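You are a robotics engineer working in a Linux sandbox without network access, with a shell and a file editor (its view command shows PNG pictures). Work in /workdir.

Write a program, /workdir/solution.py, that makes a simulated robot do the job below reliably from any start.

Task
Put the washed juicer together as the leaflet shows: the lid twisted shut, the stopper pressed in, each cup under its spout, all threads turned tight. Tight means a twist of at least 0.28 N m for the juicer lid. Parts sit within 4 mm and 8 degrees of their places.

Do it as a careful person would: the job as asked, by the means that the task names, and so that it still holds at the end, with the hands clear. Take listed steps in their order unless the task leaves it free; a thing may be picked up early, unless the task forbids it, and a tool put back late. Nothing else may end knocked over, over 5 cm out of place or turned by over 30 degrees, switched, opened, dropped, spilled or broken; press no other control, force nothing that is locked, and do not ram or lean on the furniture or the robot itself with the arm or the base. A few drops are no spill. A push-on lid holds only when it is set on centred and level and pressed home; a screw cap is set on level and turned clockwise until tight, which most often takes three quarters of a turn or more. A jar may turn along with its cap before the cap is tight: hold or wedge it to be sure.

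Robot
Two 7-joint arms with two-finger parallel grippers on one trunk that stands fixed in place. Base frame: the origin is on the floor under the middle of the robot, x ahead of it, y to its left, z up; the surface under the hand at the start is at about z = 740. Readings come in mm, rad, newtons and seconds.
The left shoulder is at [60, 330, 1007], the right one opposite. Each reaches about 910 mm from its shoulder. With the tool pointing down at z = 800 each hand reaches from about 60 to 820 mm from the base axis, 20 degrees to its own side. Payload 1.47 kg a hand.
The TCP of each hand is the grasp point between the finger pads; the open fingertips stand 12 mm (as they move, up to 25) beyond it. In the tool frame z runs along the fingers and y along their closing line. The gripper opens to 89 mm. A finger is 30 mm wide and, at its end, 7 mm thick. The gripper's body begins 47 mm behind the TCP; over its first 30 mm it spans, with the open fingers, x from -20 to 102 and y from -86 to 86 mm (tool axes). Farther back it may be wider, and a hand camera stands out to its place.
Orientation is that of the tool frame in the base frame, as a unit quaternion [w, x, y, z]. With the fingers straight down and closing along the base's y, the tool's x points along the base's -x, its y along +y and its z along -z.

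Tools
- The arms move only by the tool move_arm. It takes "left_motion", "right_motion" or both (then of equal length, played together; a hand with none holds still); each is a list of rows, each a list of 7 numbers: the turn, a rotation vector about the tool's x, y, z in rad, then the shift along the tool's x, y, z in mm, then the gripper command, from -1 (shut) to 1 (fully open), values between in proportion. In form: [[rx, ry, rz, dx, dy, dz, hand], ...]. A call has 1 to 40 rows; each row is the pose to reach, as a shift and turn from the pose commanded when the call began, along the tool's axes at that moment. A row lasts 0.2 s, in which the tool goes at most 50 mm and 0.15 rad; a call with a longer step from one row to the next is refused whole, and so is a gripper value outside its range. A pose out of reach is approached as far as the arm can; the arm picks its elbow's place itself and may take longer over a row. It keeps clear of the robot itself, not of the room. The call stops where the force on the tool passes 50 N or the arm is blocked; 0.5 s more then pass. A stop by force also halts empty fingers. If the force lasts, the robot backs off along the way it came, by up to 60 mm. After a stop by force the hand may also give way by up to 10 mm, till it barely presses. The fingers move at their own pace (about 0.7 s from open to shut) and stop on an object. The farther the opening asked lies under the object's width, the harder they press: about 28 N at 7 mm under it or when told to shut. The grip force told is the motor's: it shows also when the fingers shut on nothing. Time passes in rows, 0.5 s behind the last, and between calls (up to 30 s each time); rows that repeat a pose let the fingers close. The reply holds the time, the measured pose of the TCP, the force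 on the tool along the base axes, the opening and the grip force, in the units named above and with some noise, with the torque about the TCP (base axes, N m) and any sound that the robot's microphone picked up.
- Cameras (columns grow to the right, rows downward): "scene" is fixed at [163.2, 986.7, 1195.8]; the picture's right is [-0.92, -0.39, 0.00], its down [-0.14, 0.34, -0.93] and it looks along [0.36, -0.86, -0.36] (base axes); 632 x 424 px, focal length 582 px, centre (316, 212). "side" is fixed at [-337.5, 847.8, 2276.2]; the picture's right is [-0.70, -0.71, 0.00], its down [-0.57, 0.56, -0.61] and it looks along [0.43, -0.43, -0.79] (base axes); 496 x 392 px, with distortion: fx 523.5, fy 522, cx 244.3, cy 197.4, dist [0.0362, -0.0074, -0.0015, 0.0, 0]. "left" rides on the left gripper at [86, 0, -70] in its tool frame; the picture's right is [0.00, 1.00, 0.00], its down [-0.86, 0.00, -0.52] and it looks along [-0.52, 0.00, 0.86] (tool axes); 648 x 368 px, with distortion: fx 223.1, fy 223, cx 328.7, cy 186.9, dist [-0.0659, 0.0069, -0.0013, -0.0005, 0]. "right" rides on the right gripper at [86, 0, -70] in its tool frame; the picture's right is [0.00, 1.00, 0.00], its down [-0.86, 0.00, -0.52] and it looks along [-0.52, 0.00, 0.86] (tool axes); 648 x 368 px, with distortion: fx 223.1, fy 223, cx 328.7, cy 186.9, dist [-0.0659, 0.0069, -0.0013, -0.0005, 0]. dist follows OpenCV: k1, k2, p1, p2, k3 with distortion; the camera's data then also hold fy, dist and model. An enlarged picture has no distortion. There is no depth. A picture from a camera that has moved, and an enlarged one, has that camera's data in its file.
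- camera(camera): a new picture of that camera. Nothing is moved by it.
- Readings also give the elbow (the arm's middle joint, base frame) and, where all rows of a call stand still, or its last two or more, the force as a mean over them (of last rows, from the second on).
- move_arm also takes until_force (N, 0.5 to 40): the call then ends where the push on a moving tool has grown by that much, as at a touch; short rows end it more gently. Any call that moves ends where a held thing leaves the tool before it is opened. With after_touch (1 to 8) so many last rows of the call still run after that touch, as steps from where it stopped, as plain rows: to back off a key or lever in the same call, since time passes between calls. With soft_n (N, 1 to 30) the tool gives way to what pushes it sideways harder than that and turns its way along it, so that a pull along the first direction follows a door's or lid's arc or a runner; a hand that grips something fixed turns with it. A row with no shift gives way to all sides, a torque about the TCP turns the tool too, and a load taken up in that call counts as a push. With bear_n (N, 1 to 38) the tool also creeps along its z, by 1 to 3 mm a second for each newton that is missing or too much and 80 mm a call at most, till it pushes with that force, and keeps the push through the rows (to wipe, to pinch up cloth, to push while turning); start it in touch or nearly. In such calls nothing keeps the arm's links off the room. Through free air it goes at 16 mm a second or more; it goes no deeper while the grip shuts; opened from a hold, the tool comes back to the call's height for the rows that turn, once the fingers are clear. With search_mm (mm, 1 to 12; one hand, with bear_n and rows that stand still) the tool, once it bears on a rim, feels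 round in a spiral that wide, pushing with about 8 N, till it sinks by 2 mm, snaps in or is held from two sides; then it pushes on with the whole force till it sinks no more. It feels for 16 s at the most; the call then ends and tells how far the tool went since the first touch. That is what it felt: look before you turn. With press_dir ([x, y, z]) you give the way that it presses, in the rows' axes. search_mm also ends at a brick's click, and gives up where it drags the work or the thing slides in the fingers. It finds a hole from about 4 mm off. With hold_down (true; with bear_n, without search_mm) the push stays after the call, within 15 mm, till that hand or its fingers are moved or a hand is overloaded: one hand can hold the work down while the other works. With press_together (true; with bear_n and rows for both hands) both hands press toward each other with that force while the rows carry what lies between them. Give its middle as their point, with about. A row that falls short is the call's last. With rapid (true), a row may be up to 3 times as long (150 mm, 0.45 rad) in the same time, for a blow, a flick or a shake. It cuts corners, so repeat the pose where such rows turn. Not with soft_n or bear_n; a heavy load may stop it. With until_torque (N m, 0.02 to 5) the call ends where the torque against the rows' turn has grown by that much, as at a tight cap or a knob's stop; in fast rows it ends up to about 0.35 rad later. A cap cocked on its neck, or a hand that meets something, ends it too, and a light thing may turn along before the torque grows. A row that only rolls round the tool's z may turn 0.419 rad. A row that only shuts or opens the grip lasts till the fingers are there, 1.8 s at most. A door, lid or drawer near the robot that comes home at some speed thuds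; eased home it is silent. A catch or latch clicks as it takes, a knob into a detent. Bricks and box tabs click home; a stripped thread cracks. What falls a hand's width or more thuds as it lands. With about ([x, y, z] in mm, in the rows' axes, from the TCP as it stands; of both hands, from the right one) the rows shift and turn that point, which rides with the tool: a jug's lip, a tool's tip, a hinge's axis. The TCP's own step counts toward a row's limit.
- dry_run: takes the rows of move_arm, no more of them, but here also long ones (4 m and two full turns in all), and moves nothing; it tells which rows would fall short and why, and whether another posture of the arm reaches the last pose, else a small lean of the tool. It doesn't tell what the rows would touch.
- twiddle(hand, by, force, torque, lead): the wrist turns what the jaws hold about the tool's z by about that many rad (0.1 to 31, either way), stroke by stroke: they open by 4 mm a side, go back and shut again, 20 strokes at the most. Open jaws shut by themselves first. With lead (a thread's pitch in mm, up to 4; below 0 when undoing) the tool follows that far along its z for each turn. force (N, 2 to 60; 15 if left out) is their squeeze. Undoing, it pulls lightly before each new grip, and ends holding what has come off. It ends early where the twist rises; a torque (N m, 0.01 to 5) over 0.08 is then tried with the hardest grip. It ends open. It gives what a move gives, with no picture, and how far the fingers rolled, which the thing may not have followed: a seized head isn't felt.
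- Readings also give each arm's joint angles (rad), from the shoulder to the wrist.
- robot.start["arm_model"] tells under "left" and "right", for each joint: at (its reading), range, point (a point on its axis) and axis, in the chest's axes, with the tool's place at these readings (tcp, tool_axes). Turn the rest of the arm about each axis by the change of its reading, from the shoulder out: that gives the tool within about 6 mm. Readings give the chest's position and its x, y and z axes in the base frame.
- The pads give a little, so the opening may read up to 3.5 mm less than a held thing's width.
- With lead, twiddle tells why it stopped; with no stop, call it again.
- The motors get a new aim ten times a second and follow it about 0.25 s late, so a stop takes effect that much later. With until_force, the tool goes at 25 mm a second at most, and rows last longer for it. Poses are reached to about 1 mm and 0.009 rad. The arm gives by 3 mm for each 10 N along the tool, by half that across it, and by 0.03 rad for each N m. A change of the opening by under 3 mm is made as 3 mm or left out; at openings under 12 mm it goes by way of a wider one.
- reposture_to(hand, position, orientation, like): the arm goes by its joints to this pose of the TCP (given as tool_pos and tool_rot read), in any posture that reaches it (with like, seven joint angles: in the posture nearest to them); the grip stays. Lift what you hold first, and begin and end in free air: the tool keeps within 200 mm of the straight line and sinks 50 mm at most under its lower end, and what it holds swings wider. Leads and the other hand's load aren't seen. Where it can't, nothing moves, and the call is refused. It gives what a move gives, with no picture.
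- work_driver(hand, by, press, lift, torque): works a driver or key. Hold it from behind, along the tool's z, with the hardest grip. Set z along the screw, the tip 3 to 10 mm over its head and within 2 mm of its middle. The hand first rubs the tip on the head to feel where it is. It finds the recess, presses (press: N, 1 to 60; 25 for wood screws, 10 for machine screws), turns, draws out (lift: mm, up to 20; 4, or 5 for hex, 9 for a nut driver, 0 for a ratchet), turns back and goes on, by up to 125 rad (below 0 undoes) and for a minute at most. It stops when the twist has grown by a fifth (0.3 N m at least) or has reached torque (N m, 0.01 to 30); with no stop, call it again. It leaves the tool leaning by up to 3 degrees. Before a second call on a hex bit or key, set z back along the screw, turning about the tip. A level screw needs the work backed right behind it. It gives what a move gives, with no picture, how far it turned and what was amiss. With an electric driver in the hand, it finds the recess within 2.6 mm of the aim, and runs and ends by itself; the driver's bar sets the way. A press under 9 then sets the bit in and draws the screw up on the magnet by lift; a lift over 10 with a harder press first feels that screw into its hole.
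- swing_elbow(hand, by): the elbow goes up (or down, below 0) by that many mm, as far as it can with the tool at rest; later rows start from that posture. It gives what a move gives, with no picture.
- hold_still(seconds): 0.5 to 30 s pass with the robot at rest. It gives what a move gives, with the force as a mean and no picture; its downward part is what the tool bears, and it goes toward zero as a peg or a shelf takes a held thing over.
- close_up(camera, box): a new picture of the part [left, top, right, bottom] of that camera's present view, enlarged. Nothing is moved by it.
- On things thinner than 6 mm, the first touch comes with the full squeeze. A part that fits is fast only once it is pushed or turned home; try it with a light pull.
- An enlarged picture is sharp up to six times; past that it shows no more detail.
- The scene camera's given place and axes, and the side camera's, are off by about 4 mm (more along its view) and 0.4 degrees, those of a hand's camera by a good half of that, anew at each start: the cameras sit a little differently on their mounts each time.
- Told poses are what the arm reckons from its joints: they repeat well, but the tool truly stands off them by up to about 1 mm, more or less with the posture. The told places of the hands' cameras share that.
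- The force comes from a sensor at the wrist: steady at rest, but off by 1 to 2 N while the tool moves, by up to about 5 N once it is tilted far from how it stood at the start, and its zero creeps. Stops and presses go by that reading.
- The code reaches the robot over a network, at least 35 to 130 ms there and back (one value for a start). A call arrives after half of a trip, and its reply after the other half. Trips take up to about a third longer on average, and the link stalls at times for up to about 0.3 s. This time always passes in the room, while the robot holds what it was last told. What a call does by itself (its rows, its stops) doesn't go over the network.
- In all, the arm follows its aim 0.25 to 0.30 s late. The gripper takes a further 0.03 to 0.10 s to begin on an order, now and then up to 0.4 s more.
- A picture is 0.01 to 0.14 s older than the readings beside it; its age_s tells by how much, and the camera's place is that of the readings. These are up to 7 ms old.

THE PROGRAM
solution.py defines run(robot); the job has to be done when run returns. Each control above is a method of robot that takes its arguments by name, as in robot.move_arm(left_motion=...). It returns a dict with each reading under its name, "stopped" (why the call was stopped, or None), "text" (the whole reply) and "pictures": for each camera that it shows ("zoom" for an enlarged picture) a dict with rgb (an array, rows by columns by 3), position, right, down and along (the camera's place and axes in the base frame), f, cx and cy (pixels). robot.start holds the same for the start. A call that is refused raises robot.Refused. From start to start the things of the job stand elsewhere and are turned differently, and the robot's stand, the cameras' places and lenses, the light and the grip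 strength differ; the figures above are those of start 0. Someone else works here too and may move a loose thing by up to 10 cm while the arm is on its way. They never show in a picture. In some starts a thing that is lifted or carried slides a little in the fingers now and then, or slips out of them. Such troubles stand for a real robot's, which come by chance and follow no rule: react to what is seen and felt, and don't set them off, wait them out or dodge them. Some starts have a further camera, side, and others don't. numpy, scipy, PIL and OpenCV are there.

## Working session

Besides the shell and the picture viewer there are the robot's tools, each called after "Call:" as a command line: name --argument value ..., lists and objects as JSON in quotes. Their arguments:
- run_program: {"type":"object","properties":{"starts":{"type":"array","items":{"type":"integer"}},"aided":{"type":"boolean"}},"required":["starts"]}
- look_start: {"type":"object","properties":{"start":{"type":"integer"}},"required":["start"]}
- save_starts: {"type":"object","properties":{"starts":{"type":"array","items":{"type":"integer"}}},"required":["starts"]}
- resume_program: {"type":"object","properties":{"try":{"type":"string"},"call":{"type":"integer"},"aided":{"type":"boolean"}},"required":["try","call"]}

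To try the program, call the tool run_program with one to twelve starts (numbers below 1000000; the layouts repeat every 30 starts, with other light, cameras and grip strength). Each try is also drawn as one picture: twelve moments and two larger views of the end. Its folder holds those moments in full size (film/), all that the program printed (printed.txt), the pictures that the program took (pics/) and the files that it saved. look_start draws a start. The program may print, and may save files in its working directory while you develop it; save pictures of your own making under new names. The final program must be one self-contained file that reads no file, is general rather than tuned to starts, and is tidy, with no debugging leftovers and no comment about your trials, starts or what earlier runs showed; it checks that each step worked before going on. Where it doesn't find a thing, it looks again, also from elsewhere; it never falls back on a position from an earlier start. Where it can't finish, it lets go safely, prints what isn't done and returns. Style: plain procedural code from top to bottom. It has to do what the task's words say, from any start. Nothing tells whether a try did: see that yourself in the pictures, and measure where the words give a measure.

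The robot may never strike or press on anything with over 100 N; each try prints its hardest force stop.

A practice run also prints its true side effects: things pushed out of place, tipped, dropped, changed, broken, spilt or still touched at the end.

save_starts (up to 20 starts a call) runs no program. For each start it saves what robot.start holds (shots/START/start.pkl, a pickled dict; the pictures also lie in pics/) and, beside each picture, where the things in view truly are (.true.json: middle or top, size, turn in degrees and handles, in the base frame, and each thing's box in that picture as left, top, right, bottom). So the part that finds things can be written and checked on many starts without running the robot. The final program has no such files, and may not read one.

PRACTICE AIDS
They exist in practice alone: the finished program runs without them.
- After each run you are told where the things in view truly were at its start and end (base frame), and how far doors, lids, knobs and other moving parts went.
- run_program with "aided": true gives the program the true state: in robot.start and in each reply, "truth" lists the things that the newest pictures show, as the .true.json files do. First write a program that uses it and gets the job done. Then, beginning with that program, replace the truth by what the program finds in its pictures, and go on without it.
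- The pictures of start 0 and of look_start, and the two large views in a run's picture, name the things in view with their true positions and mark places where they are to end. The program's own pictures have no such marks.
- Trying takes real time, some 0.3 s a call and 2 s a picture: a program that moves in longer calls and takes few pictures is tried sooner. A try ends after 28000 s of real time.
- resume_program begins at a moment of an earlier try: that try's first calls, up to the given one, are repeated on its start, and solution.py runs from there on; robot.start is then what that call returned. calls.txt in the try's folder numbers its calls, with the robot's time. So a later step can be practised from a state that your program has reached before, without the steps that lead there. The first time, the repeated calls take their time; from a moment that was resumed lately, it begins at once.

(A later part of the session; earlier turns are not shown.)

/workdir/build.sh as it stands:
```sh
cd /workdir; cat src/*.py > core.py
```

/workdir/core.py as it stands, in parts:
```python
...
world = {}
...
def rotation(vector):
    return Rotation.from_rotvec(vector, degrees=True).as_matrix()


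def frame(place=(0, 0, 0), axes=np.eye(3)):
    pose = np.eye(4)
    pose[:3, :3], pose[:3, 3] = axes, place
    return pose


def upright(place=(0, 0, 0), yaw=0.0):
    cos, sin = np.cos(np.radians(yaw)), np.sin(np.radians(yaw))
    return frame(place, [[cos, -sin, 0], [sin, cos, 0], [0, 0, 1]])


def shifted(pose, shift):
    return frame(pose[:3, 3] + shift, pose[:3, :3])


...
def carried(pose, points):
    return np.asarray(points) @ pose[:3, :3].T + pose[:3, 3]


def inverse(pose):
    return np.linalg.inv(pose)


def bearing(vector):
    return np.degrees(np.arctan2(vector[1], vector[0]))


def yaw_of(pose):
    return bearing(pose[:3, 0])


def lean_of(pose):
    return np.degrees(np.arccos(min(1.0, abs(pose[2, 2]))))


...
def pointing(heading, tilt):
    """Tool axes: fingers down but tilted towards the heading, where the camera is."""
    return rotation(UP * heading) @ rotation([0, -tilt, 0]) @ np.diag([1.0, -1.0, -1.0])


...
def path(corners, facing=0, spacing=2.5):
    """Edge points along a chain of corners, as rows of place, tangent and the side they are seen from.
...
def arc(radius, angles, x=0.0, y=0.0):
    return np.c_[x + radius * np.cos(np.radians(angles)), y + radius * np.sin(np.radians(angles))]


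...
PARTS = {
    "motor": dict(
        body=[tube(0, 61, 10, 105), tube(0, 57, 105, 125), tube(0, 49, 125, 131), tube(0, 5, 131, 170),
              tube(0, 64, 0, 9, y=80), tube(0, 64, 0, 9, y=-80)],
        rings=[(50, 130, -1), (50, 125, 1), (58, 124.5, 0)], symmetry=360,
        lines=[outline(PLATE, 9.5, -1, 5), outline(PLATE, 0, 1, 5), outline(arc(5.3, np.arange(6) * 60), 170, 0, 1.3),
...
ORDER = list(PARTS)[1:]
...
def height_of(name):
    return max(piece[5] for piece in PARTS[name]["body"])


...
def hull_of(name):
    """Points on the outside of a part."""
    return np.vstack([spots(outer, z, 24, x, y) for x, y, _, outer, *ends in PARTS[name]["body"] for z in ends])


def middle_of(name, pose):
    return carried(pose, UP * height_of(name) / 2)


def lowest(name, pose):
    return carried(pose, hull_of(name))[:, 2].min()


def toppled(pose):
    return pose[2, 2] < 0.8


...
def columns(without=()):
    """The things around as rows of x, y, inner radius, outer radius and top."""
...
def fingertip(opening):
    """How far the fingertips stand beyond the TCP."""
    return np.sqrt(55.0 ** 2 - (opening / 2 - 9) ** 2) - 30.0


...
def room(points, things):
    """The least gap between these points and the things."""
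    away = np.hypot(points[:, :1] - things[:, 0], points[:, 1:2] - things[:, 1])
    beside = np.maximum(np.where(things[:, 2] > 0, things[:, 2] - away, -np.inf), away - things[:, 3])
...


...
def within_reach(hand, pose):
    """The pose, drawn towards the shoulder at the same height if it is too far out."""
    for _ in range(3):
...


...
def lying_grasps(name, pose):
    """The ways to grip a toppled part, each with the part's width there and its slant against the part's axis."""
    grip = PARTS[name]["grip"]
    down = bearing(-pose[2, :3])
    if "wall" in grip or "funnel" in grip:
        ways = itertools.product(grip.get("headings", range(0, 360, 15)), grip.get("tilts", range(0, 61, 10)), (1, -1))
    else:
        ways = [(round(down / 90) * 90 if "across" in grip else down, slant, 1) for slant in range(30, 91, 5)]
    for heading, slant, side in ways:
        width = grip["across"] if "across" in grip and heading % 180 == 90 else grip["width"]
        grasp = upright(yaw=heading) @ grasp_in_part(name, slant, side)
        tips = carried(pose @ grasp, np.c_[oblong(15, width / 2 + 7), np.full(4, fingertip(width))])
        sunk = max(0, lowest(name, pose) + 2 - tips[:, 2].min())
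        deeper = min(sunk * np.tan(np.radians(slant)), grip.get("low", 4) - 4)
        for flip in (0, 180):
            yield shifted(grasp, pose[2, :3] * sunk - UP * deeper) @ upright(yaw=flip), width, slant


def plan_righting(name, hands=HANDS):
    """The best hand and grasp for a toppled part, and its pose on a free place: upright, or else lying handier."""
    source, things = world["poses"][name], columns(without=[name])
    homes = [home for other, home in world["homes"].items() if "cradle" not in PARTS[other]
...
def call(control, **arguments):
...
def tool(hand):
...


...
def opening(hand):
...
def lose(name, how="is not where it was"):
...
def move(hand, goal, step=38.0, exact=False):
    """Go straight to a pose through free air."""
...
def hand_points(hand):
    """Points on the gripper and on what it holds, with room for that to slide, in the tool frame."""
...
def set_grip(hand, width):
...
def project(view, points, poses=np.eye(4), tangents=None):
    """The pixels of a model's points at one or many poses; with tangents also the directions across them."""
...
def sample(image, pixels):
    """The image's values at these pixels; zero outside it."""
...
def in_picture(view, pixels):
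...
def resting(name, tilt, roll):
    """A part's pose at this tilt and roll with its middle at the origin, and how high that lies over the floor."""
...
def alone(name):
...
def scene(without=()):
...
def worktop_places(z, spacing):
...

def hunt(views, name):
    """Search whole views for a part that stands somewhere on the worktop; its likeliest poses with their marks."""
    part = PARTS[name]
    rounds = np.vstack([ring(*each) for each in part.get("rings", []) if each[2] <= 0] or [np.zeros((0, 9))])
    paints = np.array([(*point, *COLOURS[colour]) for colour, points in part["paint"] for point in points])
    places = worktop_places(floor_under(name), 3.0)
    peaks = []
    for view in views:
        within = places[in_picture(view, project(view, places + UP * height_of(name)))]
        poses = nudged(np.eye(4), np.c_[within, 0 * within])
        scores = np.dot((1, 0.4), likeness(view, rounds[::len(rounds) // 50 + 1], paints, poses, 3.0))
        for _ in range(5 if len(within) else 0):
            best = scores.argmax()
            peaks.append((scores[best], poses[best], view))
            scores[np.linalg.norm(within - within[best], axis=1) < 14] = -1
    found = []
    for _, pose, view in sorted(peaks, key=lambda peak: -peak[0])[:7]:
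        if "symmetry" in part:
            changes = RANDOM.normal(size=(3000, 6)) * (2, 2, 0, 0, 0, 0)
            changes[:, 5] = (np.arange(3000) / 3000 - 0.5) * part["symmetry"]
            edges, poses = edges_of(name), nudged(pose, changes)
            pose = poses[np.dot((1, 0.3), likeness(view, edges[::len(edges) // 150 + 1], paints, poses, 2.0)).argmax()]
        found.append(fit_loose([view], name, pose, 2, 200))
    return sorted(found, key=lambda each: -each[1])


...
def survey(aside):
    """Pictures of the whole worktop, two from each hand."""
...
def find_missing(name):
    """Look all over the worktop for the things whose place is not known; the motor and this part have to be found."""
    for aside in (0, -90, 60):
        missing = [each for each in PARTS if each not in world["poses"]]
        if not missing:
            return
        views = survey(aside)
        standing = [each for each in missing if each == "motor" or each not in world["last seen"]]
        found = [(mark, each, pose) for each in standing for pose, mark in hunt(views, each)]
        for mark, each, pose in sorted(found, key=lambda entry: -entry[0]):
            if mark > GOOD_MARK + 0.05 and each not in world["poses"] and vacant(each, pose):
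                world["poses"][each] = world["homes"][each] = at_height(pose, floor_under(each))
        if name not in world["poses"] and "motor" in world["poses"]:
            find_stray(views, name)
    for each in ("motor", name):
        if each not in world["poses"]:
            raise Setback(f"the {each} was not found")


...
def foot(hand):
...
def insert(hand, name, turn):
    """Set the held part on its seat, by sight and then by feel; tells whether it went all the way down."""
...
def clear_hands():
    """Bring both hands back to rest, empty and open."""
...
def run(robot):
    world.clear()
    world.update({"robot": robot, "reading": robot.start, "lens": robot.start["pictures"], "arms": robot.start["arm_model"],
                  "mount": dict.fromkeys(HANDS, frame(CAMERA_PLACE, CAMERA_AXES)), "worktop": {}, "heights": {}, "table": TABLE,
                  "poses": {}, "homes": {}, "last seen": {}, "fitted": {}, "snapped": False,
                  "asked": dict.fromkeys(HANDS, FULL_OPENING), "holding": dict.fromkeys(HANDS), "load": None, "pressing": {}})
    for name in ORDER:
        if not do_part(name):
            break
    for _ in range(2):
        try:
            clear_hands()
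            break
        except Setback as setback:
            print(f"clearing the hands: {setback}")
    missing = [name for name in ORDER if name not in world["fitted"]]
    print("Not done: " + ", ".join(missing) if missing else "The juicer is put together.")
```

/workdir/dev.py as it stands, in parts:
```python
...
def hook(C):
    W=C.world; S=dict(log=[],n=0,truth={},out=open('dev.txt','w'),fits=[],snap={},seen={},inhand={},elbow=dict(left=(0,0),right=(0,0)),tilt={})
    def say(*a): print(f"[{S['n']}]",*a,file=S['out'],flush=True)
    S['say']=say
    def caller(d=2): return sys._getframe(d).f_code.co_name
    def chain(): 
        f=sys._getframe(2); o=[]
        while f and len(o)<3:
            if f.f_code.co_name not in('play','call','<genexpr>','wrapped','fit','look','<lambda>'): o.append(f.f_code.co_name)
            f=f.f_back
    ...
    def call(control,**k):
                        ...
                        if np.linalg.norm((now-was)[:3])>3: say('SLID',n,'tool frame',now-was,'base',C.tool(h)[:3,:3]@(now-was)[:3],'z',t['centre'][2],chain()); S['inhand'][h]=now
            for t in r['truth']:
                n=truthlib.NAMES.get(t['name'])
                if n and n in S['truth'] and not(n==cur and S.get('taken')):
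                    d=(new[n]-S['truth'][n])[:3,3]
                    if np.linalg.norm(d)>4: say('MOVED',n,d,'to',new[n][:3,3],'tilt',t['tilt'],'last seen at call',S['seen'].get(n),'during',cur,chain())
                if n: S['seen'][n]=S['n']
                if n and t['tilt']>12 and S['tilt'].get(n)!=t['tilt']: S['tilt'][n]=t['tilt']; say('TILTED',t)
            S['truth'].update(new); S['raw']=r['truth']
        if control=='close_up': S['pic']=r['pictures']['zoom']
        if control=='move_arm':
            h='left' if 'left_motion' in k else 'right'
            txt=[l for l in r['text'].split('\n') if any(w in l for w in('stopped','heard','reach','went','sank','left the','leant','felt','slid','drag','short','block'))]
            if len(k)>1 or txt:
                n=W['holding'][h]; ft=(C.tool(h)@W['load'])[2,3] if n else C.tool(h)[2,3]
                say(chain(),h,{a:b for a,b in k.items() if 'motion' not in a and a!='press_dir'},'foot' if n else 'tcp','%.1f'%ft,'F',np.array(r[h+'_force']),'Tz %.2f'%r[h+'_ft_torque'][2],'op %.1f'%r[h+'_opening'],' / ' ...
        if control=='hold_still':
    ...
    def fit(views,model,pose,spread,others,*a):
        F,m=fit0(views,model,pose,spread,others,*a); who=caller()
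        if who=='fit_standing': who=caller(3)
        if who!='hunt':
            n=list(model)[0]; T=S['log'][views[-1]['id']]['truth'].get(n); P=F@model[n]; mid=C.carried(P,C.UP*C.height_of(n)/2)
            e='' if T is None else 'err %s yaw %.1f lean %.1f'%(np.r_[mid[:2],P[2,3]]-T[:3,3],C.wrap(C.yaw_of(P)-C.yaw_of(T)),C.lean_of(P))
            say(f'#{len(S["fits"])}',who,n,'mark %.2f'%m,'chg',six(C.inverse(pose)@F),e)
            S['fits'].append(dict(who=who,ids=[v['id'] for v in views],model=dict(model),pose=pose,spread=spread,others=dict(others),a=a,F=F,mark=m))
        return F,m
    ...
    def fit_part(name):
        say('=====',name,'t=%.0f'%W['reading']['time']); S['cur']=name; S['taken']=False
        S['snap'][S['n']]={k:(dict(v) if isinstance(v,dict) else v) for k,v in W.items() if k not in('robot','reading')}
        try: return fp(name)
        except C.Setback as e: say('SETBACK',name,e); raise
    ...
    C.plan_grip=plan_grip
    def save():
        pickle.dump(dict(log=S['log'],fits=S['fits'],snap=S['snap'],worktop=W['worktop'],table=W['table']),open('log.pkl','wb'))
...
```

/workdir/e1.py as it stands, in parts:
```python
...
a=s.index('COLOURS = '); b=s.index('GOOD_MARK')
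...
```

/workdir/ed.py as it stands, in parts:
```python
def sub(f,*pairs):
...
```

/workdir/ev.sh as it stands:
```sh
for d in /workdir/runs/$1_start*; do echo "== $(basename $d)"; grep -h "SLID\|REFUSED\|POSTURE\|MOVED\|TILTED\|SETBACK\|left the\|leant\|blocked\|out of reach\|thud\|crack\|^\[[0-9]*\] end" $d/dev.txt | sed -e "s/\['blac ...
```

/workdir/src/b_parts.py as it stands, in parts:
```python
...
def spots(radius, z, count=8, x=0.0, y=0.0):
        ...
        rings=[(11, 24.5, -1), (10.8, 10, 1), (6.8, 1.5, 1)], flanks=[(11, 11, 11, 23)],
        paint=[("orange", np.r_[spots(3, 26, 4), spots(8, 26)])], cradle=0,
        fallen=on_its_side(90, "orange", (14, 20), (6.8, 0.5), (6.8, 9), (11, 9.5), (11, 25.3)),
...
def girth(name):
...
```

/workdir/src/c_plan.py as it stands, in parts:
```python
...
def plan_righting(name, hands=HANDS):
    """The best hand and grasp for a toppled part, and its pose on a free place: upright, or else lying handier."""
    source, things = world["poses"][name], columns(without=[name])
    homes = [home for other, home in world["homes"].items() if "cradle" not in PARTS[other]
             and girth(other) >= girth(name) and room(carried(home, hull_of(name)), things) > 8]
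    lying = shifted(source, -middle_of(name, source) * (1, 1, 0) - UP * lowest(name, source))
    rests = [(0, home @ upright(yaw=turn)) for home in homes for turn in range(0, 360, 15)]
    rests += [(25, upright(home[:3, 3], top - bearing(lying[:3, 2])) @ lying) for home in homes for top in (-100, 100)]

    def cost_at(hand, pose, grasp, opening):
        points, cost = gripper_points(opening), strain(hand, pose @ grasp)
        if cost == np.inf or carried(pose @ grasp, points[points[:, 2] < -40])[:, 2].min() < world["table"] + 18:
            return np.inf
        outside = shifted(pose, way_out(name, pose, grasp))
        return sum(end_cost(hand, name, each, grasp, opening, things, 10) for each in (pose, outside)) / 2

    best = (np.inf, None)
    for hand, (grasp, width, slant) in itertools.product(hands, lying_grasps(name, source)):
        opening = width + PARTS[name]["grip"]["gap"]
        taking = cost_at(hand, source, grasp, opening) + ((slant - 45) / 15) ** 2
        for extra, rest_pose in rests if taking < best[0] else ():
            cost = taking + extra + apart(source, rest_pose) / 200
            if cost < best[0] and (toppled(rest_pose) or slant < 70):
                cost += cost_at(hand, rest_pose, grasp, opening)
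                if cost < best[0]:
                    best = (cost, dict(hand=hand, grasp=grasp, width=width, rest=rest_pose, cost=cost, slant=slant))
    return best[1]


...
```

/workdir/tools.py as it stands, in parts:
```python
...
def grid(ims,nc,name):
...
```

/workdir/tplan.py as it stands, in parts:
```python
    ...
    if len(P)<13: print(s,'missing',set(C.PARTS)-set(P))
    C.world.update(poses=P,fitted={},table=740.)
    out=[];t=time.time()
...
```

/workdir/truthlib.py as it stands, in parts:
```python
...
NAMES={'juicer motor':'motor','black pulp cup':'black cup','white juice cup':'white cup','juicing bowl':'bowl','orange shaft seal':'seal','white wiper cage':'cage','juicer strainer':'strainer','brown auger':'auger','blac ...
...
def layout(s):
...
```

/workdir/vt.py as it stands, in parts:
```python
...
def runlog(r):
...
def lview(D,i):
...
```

```bash
cd /workdir && cat > t12.py <<'EOF'
import core as C, numpy as np, time, sys, collections
from truthlib import *
rng=np.random.default_rng(1); W=C.world
res=collections.defaultdict(list)
for s in range(int(sys.argv[1]),30,int(sys.argv[2])):
    P=layout(s)
    if len(P)<13: continue
    W.update(poses=P,fitted={},table=740.,pressing={},homes=dict(P))
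    for n in C.ORDER:
        rests=C.PARTS[n].get('fallen',{}).get('rests',[])
        home=P[n]
        for rest in rests:
            for k in range(2):
                pose,h=C.resting(n,*rest)
                for _ in range(100):
                    hd=rng.uniform(-180,180); F=C.upright((*(home[:2,3]+rng.normal(size=2)*30),744+h),hd)@pose
                    if C.room(C.carried(F,C.hull_of(n)),C.columns(without=[n]))>0: break
                P[n]=F; t=time.time(); g=C.plan_righting(n)
                r='none' if g is None else 'relay' if C.toppled(g['rest']) else 'ok'
                if r=='relay':
                    P[n]=g['rest']; g2=C.plan_righting(n); r+='-none' if g2 is None else '-relay' if C.toppled(g2['rest']) else '-ok'
                res[n].append((r,time.time()-t,g and g['cost']))
                if r not in('ok','relay-ok'): print(s,n,rest,F[:2,3].round(),'top %.0f'%hd,r,flush=True)
        P[n]=home; W['fitted'][n]=C.frame(C.PARTS[n]['seat'])
for n,l in res.items(): print(n,dict(collections.Counter(r for r,_,_ in l)),'t %.1f'%np.mean([t for _,t,_ in l]),'cost %.1f'%np.median([c for _,_,c in l if c]))
EOF
sed -i 's/C.world.update(poses=P,fitted={},table=740.)/C.world.update(poses=P,fitted={},table=740.,pressing={})/' tplan.py
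(timeout 500 python t12.py 0 3 > /tmp/a.txt 2>&1 &) ; timeout 500 python tplan.py > /tmp/b.txt 2>&1; grep -c NONE /tmp/b.txt; grep NONE /tmp/b.txt | cut -c1-300; awk 'NR%6==1' /tmp/b.txt | cut -c1-330; sleep 30; cat /tmp/a.txt
```

```text
0
0 bla L15 105>-65 c13|whi R15 105>68 c12|bow L0 0>-6 c0|sea R0 0>39 c0|sto R0 29>39 c3|gat L10 0>-6 c7|cag R0 29>23 c0|str R0 0>23 c0|aug L0 -14>-20 c0|lid L0 29>-21 c1|hop R45 29>23 c13|pus R15 -59>39 c8 1s
6 bla L0 0>-69 c1|whi R0 0>50 c0|bow L0 0>-9 c0|sea L5 14>-24 c4|sto R5 14>35 c2|gat L20 0>-8 c9|cag R15 29>20 c3|str R15 0>66 c4|aug L0 0>-9 c1|lid L0 14>-24 c1|hop R45 29>80 c13|pus R30 -45>35 c11 1s
12 bla L0 -30>-59 c1|whi R0 -14>61 c1|bow L0 -29>-28 c0|sea R0 0>31 c0|sto R0 0>16 c3|gat L35 -93>-89 c17|cag R0 27>31 c0|str R0 -14>31 c0|aug L0 -30>-29 c0|lid L0 0>-44 c0|hop R45 14>30 c13|pus R10 15>31 c7 1s
18 bla L0 0>-55 c0|whi R0 0>64 c0|bow L0 -14>-9 c0|sea R10 -14>35 c3|sto R5 14>20 c2|gat L30 -90>-85 c16|cag R10 45>49 c2|str R10 0>65 c3|aug L5 -14>-9 c1|lid L5 14>-25 c1|hop R45 29>64 c13|pus R25 -59>35 c10 1s
24 bla L0 -30>-62 c1|whi R0 -14>58 c1|bow L0 -14>-17 c0|sea R0 0>27 c0|sto R0 0>27 c3|gat L30 -90>-92 c17|cag R0 29>27 c0|str R0 -14>28 c0|aug L0 -30>-32 c0|lid L0 0>-32 c0|hop R45 14>42 c13|pus R10 15>27 c7 1s
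0 black cup (90, 0) [305. 331.] top 4 none
0 black cup (90, 0) [371. 292.] top 118 none
3 black cup (90, 0) [429. 220.] top 121 relay-relay
3 white cup (90, 0) [ 364. -319.] top -28 relay-relay
3 stopper (90, 0) [ 492. -205.] top 139 none
3 stopper (90, 0) [ 449. -269.] top 97 relay-relay
3 gate (90, 0) [ 500. -289.] top -157 none
3 gate (90, 0) [ 464. -250.] top -45 relay-relay
3 gate (90, 90) [ 452. -333.] top 48 none
6 black cup (90, 0) [491. 274.] top 99 relay-relay
6 stopper (90, 0) [ 586. -190.] top 103 relay-relay
6 gate (90, 0) [ 554. -265.] top 9 none
6 gate (90, 0) [ 531. -248.] top -35 none
6 gate (90, 90) [ 640. -241.] top -135 none
6 gate (90, 90) [ 598. -251.] top -39 none
6 strainer (69, 0) [ 704. -238.] top -38 none
6 auger (86, 0) [538. 300.] top 1 relay-relay
9 stopper (90, 0) [ 497. -298.] top 37 relay-relay
9 stopper (90, 0) [ 475. -258.] top 14 relay-relay
9 gate (90, 0) [ 442. -356.] top 40 none
9 gate (90, 90) [ 470. -331.] top 163 relay-relay
9 cage (90, 0) [ 635. -236.] top -111 none
9 auger (86, 0) [488. 247.] top -85 none
12 white cup (90, 0) [ 398. -414.] top -147 none
12 stopper (90, 0) [ 470. -327.] top -58 none
12 stopper (90, 0) [ 492. -285.] top -139 none
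12 gate (90, 0) [ 402. -368.] top 47 relay-relay
12 gate (90, 0) [ 461. -399.] top 111 relay-relay
12 gate (90, 90) [ 432. -377.] top 61 relay-relay
15 black cup (90, 0) [449. 317.] top -48 none
15 white cup (90, 0) [ 398. -328.] top -82 relay-relay
15 white cup (90, 0) [ 415. -272.] top -84 relay-relay
15 stopper (90, 0) [ 546. -219.] top 89 relay-relay
15 gate (90, 90) [ 531. -310.] top 149 relay-relay
15 cage (90, 0) [ 660. -192.] top 44 none
18 stopper (90, 0) [ 587. -258.] top -77 none
18 stopper (90, 0) [ 595. -256.] top 53 relay-relay
```

```bash
cd /workdir && tail -9 /tmp/a.txt; cat > t13.py <<'EOF'
from vt import *
import sys
W=C.world; ims=[]
def bare_places(views):
    places = C.worktop_places(W["table"], 30.0)
    disc = np.vstack([C.spots(radius, 0, 12) for radius in (15, 35, 55)])
    bare = np.zeros(len(places), bool)
    for view in views:
        pixels = C.project(view, places[:, None] + disc)
        off = C.sample(view["colours"], pixels) - W["worktop"][view["hand"]]
        bare |= (C.in_picture(view, pixels) & (np.abs(off) < (0.1, 0.14, 0.7)).all(axis=2)).all(axis=1)
    return places[bare]
for r in sys.argv[1:]:
    D=runlog(r); vs=[lview(D,i) for i,l in enumerate(D['log']) if l['tag']=='survey'][:4]
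    P=bare_places(vs); print(r,len(P),((P[:,0]<520)&(abs(P[:,1])<350)).sum())
    for v in vs[::2]:
        im=np.clip(255*(v['rgb']/255.)**0.7,0,255).astype(np.uint8).copy()
        for u in C.project(v,P): cv2.circle(im,(int(u[0]),int(u[1])),3,(0,255,0),-1)
        ims.append(cv2.resize(im,None,fx=.62,fy=.62))
tools.grid(ims,4,'m.png')
EOF
python t13.py 020_start10 020_start11 020_start12 020_start13 020_start14 020_start15 020_start16 020_start17
```

```text
black cup {'none': 3, 'relay-relay': 2, 'ok': 11, 'relay-ok': 4} t 0.2 cost 7.2
white cup {'ok': 6, 'relay-ok': 6, 'relay-relay': 3, 'none': 5} t 0.2 cost 35.9
stopper {'relay-ok': 4, 'none': 6, 'relay-relay': 9, 'ok': 1} t 0.4 cost 33.8
gate {'relay-ok': 11, 'ok': 4, 'none': 11, 'relay-relay': 14} t 0.4 cost 34.9
cage {'ok': 12, 'none': 8} t 0.4 cost 4.0
strainer {'ok': 18, 'none': 2} t 0.9 cost 2.6
auger {'ok': 13, 'relay-ok': 4, 'relay-relay': 2, 'none': 1} t 0.3 cost 3.9
hopper {'ok': 20} t 0.5 cost 0.7
pusher {'ok': 12, 'relay-ok': 8} t 0.6 cost 4.9
020_start10 50 16
020_start11 49 16
020_start12 58 6
020_start13 60 15
020_start14 87 18
020_start15 60 23
020_start16 87 13
020_start17 53 16
```

View /workdir/m.png

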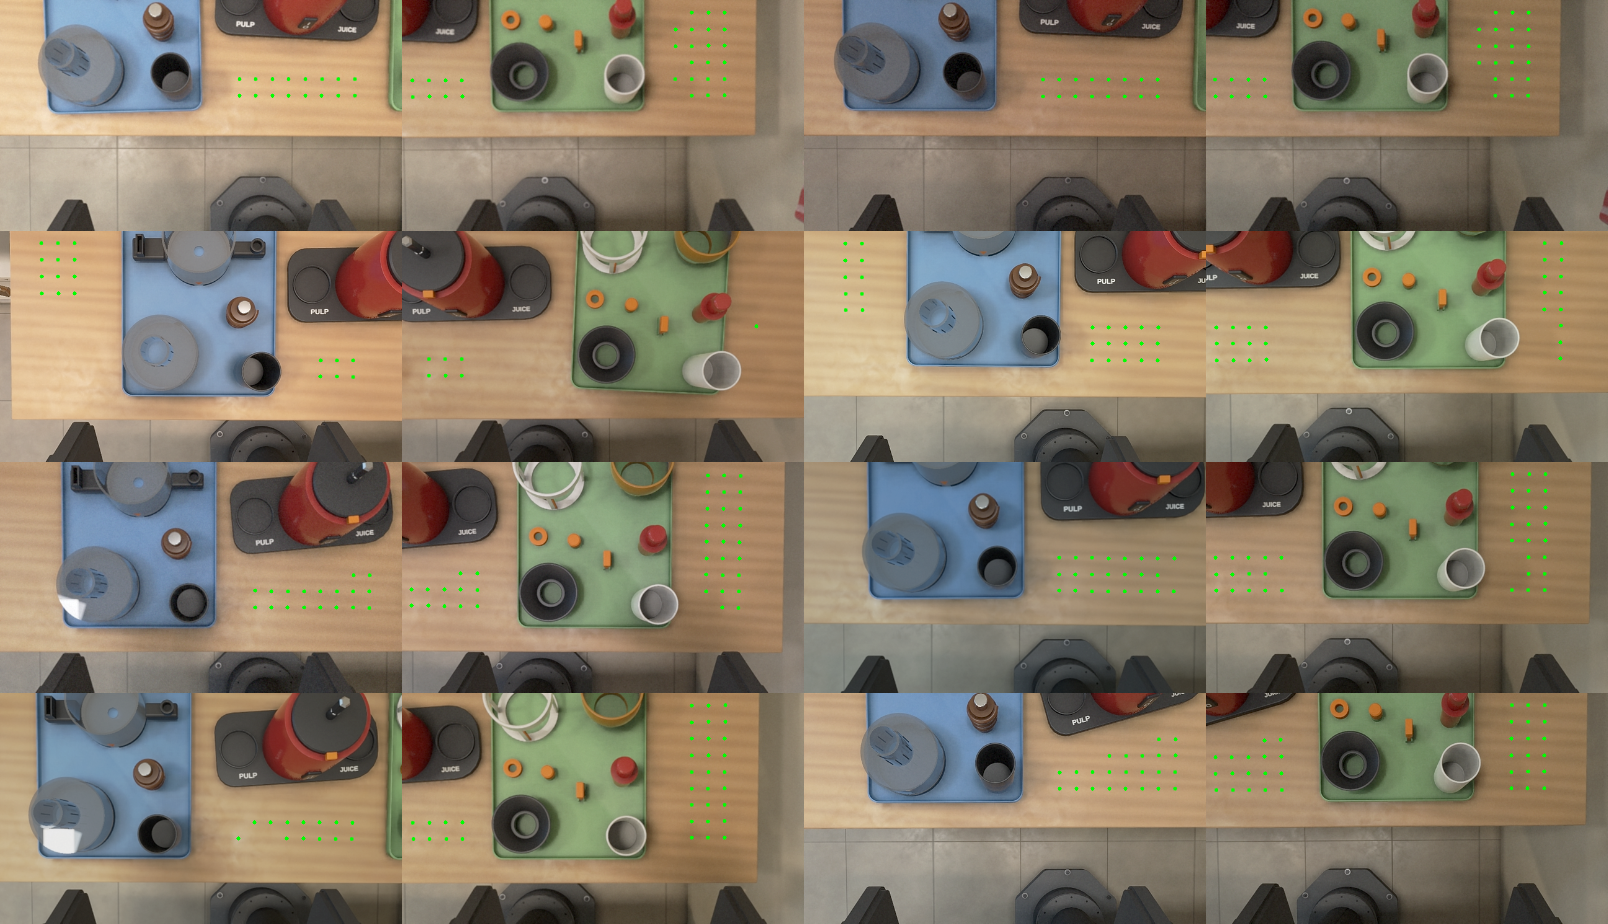

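```bash
cd /workdir && cat > e4.py <<'EOF'
from ed import *
sub('e','def hunt(views, name):','''def bare_places(views):
    """Places in front of the robot where these views show nothing but worktop."""
    places = worktop_places(world["table"], 30.0)
    disc = np.vstack([spots(radius, 0, 12) for radius in (15, 35, 55)])
    bare = np.zeros(len(places), bool)
    for view in views:
        pixels = project(view, places[:, None] + disc)
        off = sample(view["colours"], pixels) - world["worktop"][view["hand"]]
        bare |= (in_picture(view, pixels) & (np.abs(off) < (0.1, 0.14, 0.7)).all(axis=2)).all(axis=1)
    return places[bare & (places[:, 0] < 600) & (np.abs(places[:, 1]) < 300)]


def hunt(views, name):''')
sub('f','world["poses"][each] = world["homes"][each] =','world["poses"][each] =',
'''        views = survey(aside)
''','''        views = survey(aside)
        world["bare"] = np.vstack([world["bare"], bare_places(views)])
''')
sub('g','"homes": {}','"bare": np.zeros((0, 3))')
sub('b',' cradle=0,','')
sub('c','''    homes = [home for other, home in world["homes"].items() if "cradle" not in PARTS[other]
             and girth(other) >= girth(name) and room(carried(home, hull_of(name)), things) > 8]
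''','''    places = [place for place in np.unique(world["bare"], axis=0) if room(place[None], things) > 60]
    places = places[::len(places) // 8 + 1]
''','''    rests = [(0, home @ upright(yaw=turn)) for home in homes for turn in range(0, 360, 15)]
    rests += [(25, upright(home[:3, 3], top - bearing(lying[:3, 2])) @ lying) for home in homes for top in (-100, 100)]
''','''    rests = [(0, upright(place, turn)) for place in places for turn in range(0, 360, 15)]
    rests += [(25, upright(place, top - bearing(lying[:3, 2])) @ lying) for place in places for top in range(90, 271, 30)]
''')
EOF
python e4.py; sh build.sh
python - <<'EOF'
s=open('/workdir/t12.py').read()
s=s.replace("homes=dict(P))","bare=np.array([(P['hopper'][0,3]+dx,y,740.) for dx in(-10,20) for y in np.arange(P['hopper'][1,3]+130,P['black cup'][1,3]-110,30)]))")
open('/workdir/t12.py','w').write(s)
EOF
(timeout 500 python t12.py 0 4 > /tmp/a.txt 2>&1 &) ; timeout 500 python t12.py 2 4 > /tmp/b.txt 2>&1; sleep 15; tail -9 /tmp/a.txt; tail -9 /tmp/b.txt; grep -v "{" /tmp/a.txt | head -40
```

```text
black cup {'relay-ok': 5, 'none': 2, 'ok': 9} t 0.8 cost 10.4
white cup {'ok': 5, 'relay-ok': 9, 'none': 2} t 0.6 cost 33.4
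stopper {'relay-ok': 9, 'none': 4, 'relay-relay': 2, 'ok': 1} t 0.7 cost 33.5
gate {'relay-ok': 15, 'ok': 4, 'none': 9, 'relay-relay': 4} t 0.6 cost 33.4
cage {'ok': 11, 'relay-ok': 1, 'none': 4} t 0.7 cost 2.9
strainer {'ok': 16} t 1.6 cost 3.4
auger {'ok': 10, 'relay-ok': 5, 'none': 1} t 0.7 cost 5.2
hopper {'ok': 16} t 0.8 cost 1.0
pusher {'ok': 11, 'relay-ok': 5} t 0.5 cost 5.2
black cup {'relay-ok': 8, 'ok': 5, 'none': 1} t 1.4 cost 32.6
white cup {'ok': 6, 'relay-ok': 7, 'none': 1} t 0.5 cost 31.7
stopper {'relay-ok': 8, 'none': 4, 'relay-relay': 1, 'ok': 1} t 0.7 cost 32.0
gate {'relay-ok': 13, 'ok': 3, 'none': 9, 'relay-relay': 3} t 0.5 cost 34.2
cage {'ok': 8, 'none': 6} t 0.4 cost 4.8
strainer {'ok': 11, 'none': 3} t 1.6 cost 3.5
auger {'ok': 8, 'relay-ok': 5, 'none': 1} t 1.2 cost 4.7
hopper {'ok': 14} t 0.7 cost 1.1
pusher {'ok': 10, 'relay-ok': 4} t 0.7 cost 4.9
0 black cup (90, 0) [371. 292.] top 118 none
4 stopper (90, 0) [ 542. -205.] top 139 none
4 stopper (90, 0) [ 499. -269.] top 97 relay-relay
4 gate (90, 0) [ 550. -289.] top -157 none
4 gate (90, 90) [ 502. -333.] top 48 none
8 gate (90, 0) [ 454. -265.] top 9 none
8 gate (90, 90) [ 540. -241.] top -135 none
8 gate (90, 90) [ 498. -251.] top -39 none
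12 cage (90, 0) [ 619. -279.] top -132 none
12 cage (90, 0) [ 644. -291.] top -111 none
12 auger (86, 0) [488. 197.] top -85 none
16 white cup (90, 0) [ 361. -259.] top -58 none
16 stopper (90, 0) [ 462. -178.] top -58 none
16 stopper (90, 0) [ 484. -136.] top -139 none
16 gate (90, 0) [ 397. -221.] top 47 none
20 black cup (90, 0) [447. 368.] top -48 none
20 gate (90, 90) [ 534. -264.] top 149 relay-relay
20 cage (90, 0) [ 675. -153.] top 120 none
24 stopper (90, 0) [ 487. -358.] top -77 none
24 gate (90, 0) [ 508. -415.] top -36 none
24 gate (90, 90) [ 448. -436.] top -147 relay-relay
28 white cup (90, 0) [ 529. -200.] top -76 none
28 stopper (90, 0) [ 595. -114.] top -82 relay-relay
28 gate (90, 0) [ 581. -176.] top 140 relay-relay
28 gate (90, 0) [ 577. -212.] top -145 none
28 gate (90, 90) [ 596. -183.] top 141 relay-relay
28 gate (90, 90) [ 599. -195.] top -173 none
28 cage (90, 0) [753. -91.] top 12 none
```

```bash
cd /workdir && cat > t14.py <<'EOF'
import core as C, numpy as np, time, sys, collections
from truthlib import *
W=C.world
for s in (4,20,28):
  for n,rest in(('stopper',(90,0)),('gate',(90,90)),('white cup',(90,0))):
    P=layout(s)
    W.update(poses=P,fitted={},table=740.,pressing={},bare=np.array([(P['hopper'][0,3]+dx,y,740.) for dx in(-10,20) for y in np.arange(P['hopper'][1,3]+130,P['black cup'][1,3]-110,30)]))
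    for m in C.ORDER[:C.ORDER.index(n)]: W['fitted'][m]=C.frame(C.PARTS[m]['seat'])
    pose,h=C.resting(n,*rest); B=W['bare']
    for pl in (B[0],B[len(B)//4],B[len(B)//2-1]):
        o=[]
        for hd in range(0,360,30):
            P[n]=C.upright(pl+(0,0,h),hd)@pose; g=C.plan_righting(n)
            o.append('  --  ' if g is None or C.toppled(g['rest']) else '%s%2d c%2d'%(g['hand'][0],g['slant'],g['cost']))
        print(s,n[:5],pl[:2].round(),'|'.join(o),flush=True)
EOF
timeout 560 python t14.py
```

```text
4 stopp [445. -50.]   --  |  --  |  --  |l35 c 1|r60 c 3|r35 c 2|l35 c 1|l35 c 5|l60 c 6|  --  |  --  |l60 c 2
4 stopp [445.  70.]   --  |  --  |r60 c 8|l35 c 1|r60 c 3|r35 c 3|r35 c 1|l35 c 1|l60 c 4|l60 c 2|  --  |  --  
4 stopp [445. 160.]   --  |l60 c 2|  --  |l35 c 2|r60 c 3|r35 c 3|r35 c 2|l35 c 2|l35 c 3|l60 c 2|  --  |  --  
4 gate [445. -50.]   --  |  --  |  --  |l35 c 1|r60 c 4|r35 c 2|l35 c 1|l60 c 6|  --  |  --  |  --  |l60 c 1
4 gate [445.  70.]   --  |  --  |  --  |l35 c 1|r60 c 3|r35 c 3|r35 c 1|l35 c 2|l60 c 4|l60 c 2|  --  |  --  
4 gate [445. 160.]   --  |l60 c 2|  --  |l35 c 2|r60 c 3|r35 c 4|r35 c 2|l35 c 2|l35 c 3|l60 c 3|  --  |  --  
4 white [445. -50.] r65 c 2|  --  |  --  |r55 c 1|r55 c 3|r45 c 1|l40 c 1|l45 c 2|l55 c 2|r50 c 1|r55 c 4|r55 c 2
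4 white [445.  70.]   --  |  --  |  --  |l40 c 1|r55 c 2|r45 c 2|r35 c 1|l40 c 1|l55 c 3|r35 c 1|  --  |  --  
4 white [445. 160.]   --  |l55 c 3|l55 c 6|l40 c 2|l50 c 3|r35 c 3|r35 c 1|l40 c 2|l40 c 4|l55 c 3|  --  |  --  
20 stopp [457.   1.]   --  |  --  |  --  |l35 c 1|r60 c 3|r35 c 2|  --  |l35 c 5|l60 c 6|  --  |  --  |l60 c 1
20 stopp [457. 121.]   --  |  --  |  --  |l35 c 1|r60 c 3|r35 c 3|r35 c 1|l35 c 1|l35 c 3|l60 c 2|  --  |  --  
20 stopp [457. 211.]   --  |  --  |  --  |l60 c 6|l60 c17|r35 c 4|r35 c 2|l35 c 2|l35 c 3|l60 c 3|  --  |  --  
20 gate [457.   1.]   --  |  --  |  --  |l35 c 1|r60 c 3|r35 c 2|  --  |l60 c 7|  --  |  --  |  --  |l60 c 1
20 gate [457. 121.]   --  |  --  |  --  |l35 c 1|r60 c 3|r35 c 3|r35 c 2|l35 c 1|l35 c 3|l60 c 2|  --  |  --  
20 gate [457. 211.]   --  |  --  |  --  |l60 c 7|  --  |r35 c 4|r35 c 2|l35 c 2|l35 c 3|l60 c 3|  --  |  --  
20 white [457.   1.] r65 c 2|  --  |  --  |l50 c 1|r55 c 3|r40 c 2|l45 c 0|l45 c 2|l55 c 3|r50 c 1|l60 c 2|l60 c 1
20 white [457. 121.]   --  |  --  |  --  |l45 c 1|r55 c 2|r40 c 3|r40 c 1|l45 c 1|l45 c 4|r40 c 1|  --  |  --  
20 white [457. 211.]   --  |  --  |l60 c11|l55 c 3|l50 c 2|r40 c 4|r40 c 2|l45 c 2|l45 c 3|  --  |  --  |  --  
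28 stopp [495.  50.]   --  |  --  |  --  |l35 c 1|r60 c 3|r35 c 3|  --  |l35 c 5|l60 c 6|  --  |  --  |l60 c 1
28 stopp [495. 170.]   --  |  --  |  --  |l60 c 7|  --  |r35 c 4|r35 c 2|l35 c 1|l35 c 3|r35 c 2|  --  |  --  
28 stopp [495. 260.]   --  |  --  |  --  |  --  |l60 c12|  --  |r35 c 3|  --  |l35 c 2|r35 c 2|  --  |  --  
28 gate [495.  50.]   --  |  --  |  --  |l35 c 1|r60 c 3|r35 c 3|  --  |l60 c 9|  --  |  --  |  --  |l60 c 1
28 gate [495. 170.]   --  |  --  |  --  |l35 c 2|  --  |r35 c 4|r35 c 2|l35 c 1|l35 c 3|r35 c 2|  --  |  --  
28 gate [495. 260.]   --  |l60 c 7|  --  |  --  |l60 c13|  --  |r35 c 3|  --  |l35 c 2|r35 c 2|  --  |  --  
28 white [495.  50.] l65 c 2|  --  |  --  |l45 c 1|r55 c 2|r40 c 3|r40 c 1|l45 c 1|l55 c 3|r45 c 2|l60 c 2|l60 c 1
28 white [495. 170.]   --  |  --  |  --  |l45 c 2|l45 c 0|r40 c 4|r40 c 2|l45 c 1|l45 c 3|r40 c 2|  --  |  --  
28 white [495. 260.]   --  |l60 c 6|  --  |  --  |l65 c13|  --  |r40 c 2|l45 c 2|l45 c 2|r40 c 5|  --  |  --  
```

```bash
cd /workdir && cat > e5.py <<'EOF'
from ed import *
sub('c','''    rests += [(25, upright(place, top - bearing(lying[:3, 2])) @ lying) for place in places for top in range(90, 271, 30)]
''','''    rests += [(extra, upright(place, top - bearing(lying[:3, 2])) @ lying)
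              for place in places for extra, top in ((25, 150), (25, 210), (35, 100), (35, 260))]
''','''@ upright(yaw=flip), width, slant
''','''@ upright(yaw=flip), width, slant
    for turn, tilt in itertools.product((90, -90), (-20, 0, 20)) if height_of(name) < 40 else ():
        axes = pointing(bearing(pose[:3, 2]) + turn, tilt)
        tip = (*middle_of(name, pose)[:2], lowest(name, pose) + 2 + abs(tilt) / 4)
        yield inverse(pose) @ frame(tip - axes[:, 2] * fingertip(height_of(name)), axes), height_of(name), 90
''')
EOF
python e5.py; sh build.sh
(timeout 500 python t12.py 0 4 > /tmp/a.txt 2>&1 &) ; timeout 500 python t12.py 2 4 > /tmp/b.txt 2>&1; sleep 15; tail -9 /tmp/a.txt; tail -9 /tmp/b.txt
python - <<'EOF'
s=open('/workdir/dev.py').read()
s=s.replace("if who=='fit_standing': who=caller(3)","if who in('fit_loose','fit_fallen'): who=caller(3)\n        if who in('<listcomp>','fit_loose'): who=caller(4)\n        if who in('<listcomp>',): who=caller(5)")
s=s.replace("if who!='hunt':","if who not in('hunt','hunt_fallen','examine'):")
s=s.replace("    def save():","""    pr=C.plan_righting
    def plan_righting(*a,**k):
        p=pr(*a,**k)
        if p: G=W['poses'][a[0]]@p['grasp']; H=p['rest']@p['grasp']; say('RIGHTING',a[0],p['hand'],'slant',p['slant'],'width',p['width'],'from %.0f/%.0f to %.0f/%.0f'%(C.yaw_of(G),C.lean_of(G),C.yaw_of(H),C.lean_of(H)),'at',p['rest'][:3,3],'relay' if C.toppled(p['rest']) else 'upright','cost %.1f'%p['cost'])
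        else: say('RIGHTING none',a[0])
        return p
    C.plan_righting=plan_righting
    ex=C.examine
    def examine(name,place):
        P,m=ex(name,place); t=[t for t in S.get('raw') or [] if truthlib.NAMES.get(t['name'])==name]
        S['fits'].append(dict(who='examine',ids=[len(S['log'])-2,len(S['log'])-1],model=C.alone(name),pose=P,place=place,spread=None,others=C.scene([name]),a=(),F=P,mark=m))
        T=S['rawall'].get(name)
        say(f'#{len(S["fits"])-1} EXAMINE',name,'at',place,'mark %.2f tilt %.0f'%(m,np.degrees(np.arccos(P[2,2]))),'' if T is None else ('true tilt',T['tilt'],'err',C.middle_of(name,P)-T['centre']))
        return P,m
    C.examine=examine
    su=C.stand_up
    def stand_up(name):
        try: su(name)
        except C.Setback as e: say('SETBACK stand_up',e); raise
    C.stand_up=stand_up
    def save():""")
s=s.replace("S['raw']=r['truth']","S['raw']=r['truth']; S.setdefault('rawall',{}).update({truthlib.NAMES.get(t['name']):t for t in r['truth']})")
s=s.replace("tilt={})","tilt={},rawall={})")
s=s.replace("(dict(v) if isinstance(v,dict) else v)","(dict(v) if isinstance(v,dict) else v)")
open('/workdir/dev.py','w').write(s)
EOF
cat > inject.py <<'EOF'
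"""dev: let each part fall once, then go on with the job"""
import core as C, dev, numpy as np, traceback, sys
DROP=['black cup','white cup','bowl','seal','stopper','gate','cage','strainer','auger','lid','hopper','pusher']
def run(robot):
    S,save=dev.hook(C); W=C.world
    rng=np.random.default_rng(int(robot.start['pictures']['left']['rgb'].sum())); done=set()
    take0=C.take; dp=C.do_part
    def take(name,planner):
        plan=take0(name,planner)
        if name in DROP and name not in done:
            done.add(name); h=plan['hand']; T=C.tool(h)
            tilt=rng.choice([12,20,28] if name not in('bowl','lid','seal','cage') else [6,12]); a=rng.uniform(0,360)
            G=C.shifted(T,C.UP*(rng.uniform(800,850)-C.foot(h))); G[:3,:3]=C.rotation(np.r_[C.arc(tilt,a)[0],0])@G[:3,:3]
            if C.room(C.carried(G,C.hand_points(h)),C.columns([name]))<5: G[2,3]=T[2,3]
            C.move(h,C.within_reach(h,G)); W['poses'][name]=C.tool(h)@W['load']; W['holding'][h]=None
            C.set_grip(h,C.opening(h)+10); C.call('hold_still',seconds=2.0); S['say']('DROP',name,tilt)
            C.lose(name,'was dropped on purpose')
        return plan
    C.take=take
    def do_part(name):
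        if not dp(name):
            try: C.clear_hands()
            except C.Setback as e: print('clear',e)
            if name not in W['poses']: W['poses'][name]=C.upright((2000,0,0))
            if name=='bowl': return False
        return True
    C.do_part=do_part
    try: C.run(robot)
    except Exception: traceback.print_exc(file=sys.stdout)
    finally: S['say']('end',list(C.world['fitted']),'table',C.world['table'],'elbow',S['elbow']); save()
EOF
cat > solution.py <<'EOF'
import sys; sys.path.insert(0,'/workdir')
import inject
def run(robot): inject.run(robot)
EOF
sed -i 's/SLID\\|/SLID\\|EXAMINE\\|RIGHTING\\|DROP\\|/' ev.sh; cat ev.sh
```

```text
black cup {'relay-ok': 5, 'none': 2, 'ok': 9} t 0.5 cost 10.4
white cup {'ok': 5, 'relay-ok': 9, 'none': 2} t 0.5 cost 37.5
stopper {'relay-ok': 11, 'none': 3, 'ok': 1, 'relay-relay': 1} t 0.5 cost 35.3
gate {'relay-ok': 24, 'ok': 4, 'none': 4} t 0.4 cost 35.0
cage {'ok': 11, 'relay-ok': 1, 'none': 4} t 0.6 cost 2.9
strainer {'ok': 16} t 1.5 cost 3.4
auger {'ok': 10, 'relay-ok': 5, 'none': 1} t 0.6 cost 5.2
hopper {'ok': 16} t 0.6 cost 1.0
pusher {'ok': 11, 'relay-ok': 5} t 0.5 cost 5.2
black cup {'relay-ok': 8, 'ok': 5, 'none': 1} t 1.0 cost 35.2
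white cup {'ok': 6, 'relay-ok': 7, 'none': 1} t 0.7 cost 35.6
stopper {'relay-ok': 9, 'none': 4, 'ok': 1} t 0.5 cost 33.4
gate {'relay-ok': 20, 'ok': 3, 'none': 5} t 0.5 cost 35.6
cage {'ok': 8, 'none': 6} t 0.4 cost 4.8
strainer {'ok': 11, 'none': 3} t 1.2 cost 3.5
auger {'ok': 8, 'relay-ok': 5, 'none': 1} t 0.7 cost 4.7
hopper {'ok': 14} t 0.6 cost 1.1
pusher {'ok': 10, 'relay-ok': 4} t 0.7 cost 4.9
for d in /workdir/runs/$1_start*; do echo "== $(basename $d)"; grep -h "SLID\|EXAMINE\|RIGHTING\|DROP\|REFUSED\|POSTURE\|MOVED\|TILTED\|SETBACK\|left the\|leant\|blocked\|out of reach\|thud\|crack\|^\[[0-9]*\] end" $d/dev.txt | sed -e "s/\['black cup.*\] table/table/" -e 's/; the commanded pose.*//' | cut -c1-${2:-220}; done
```

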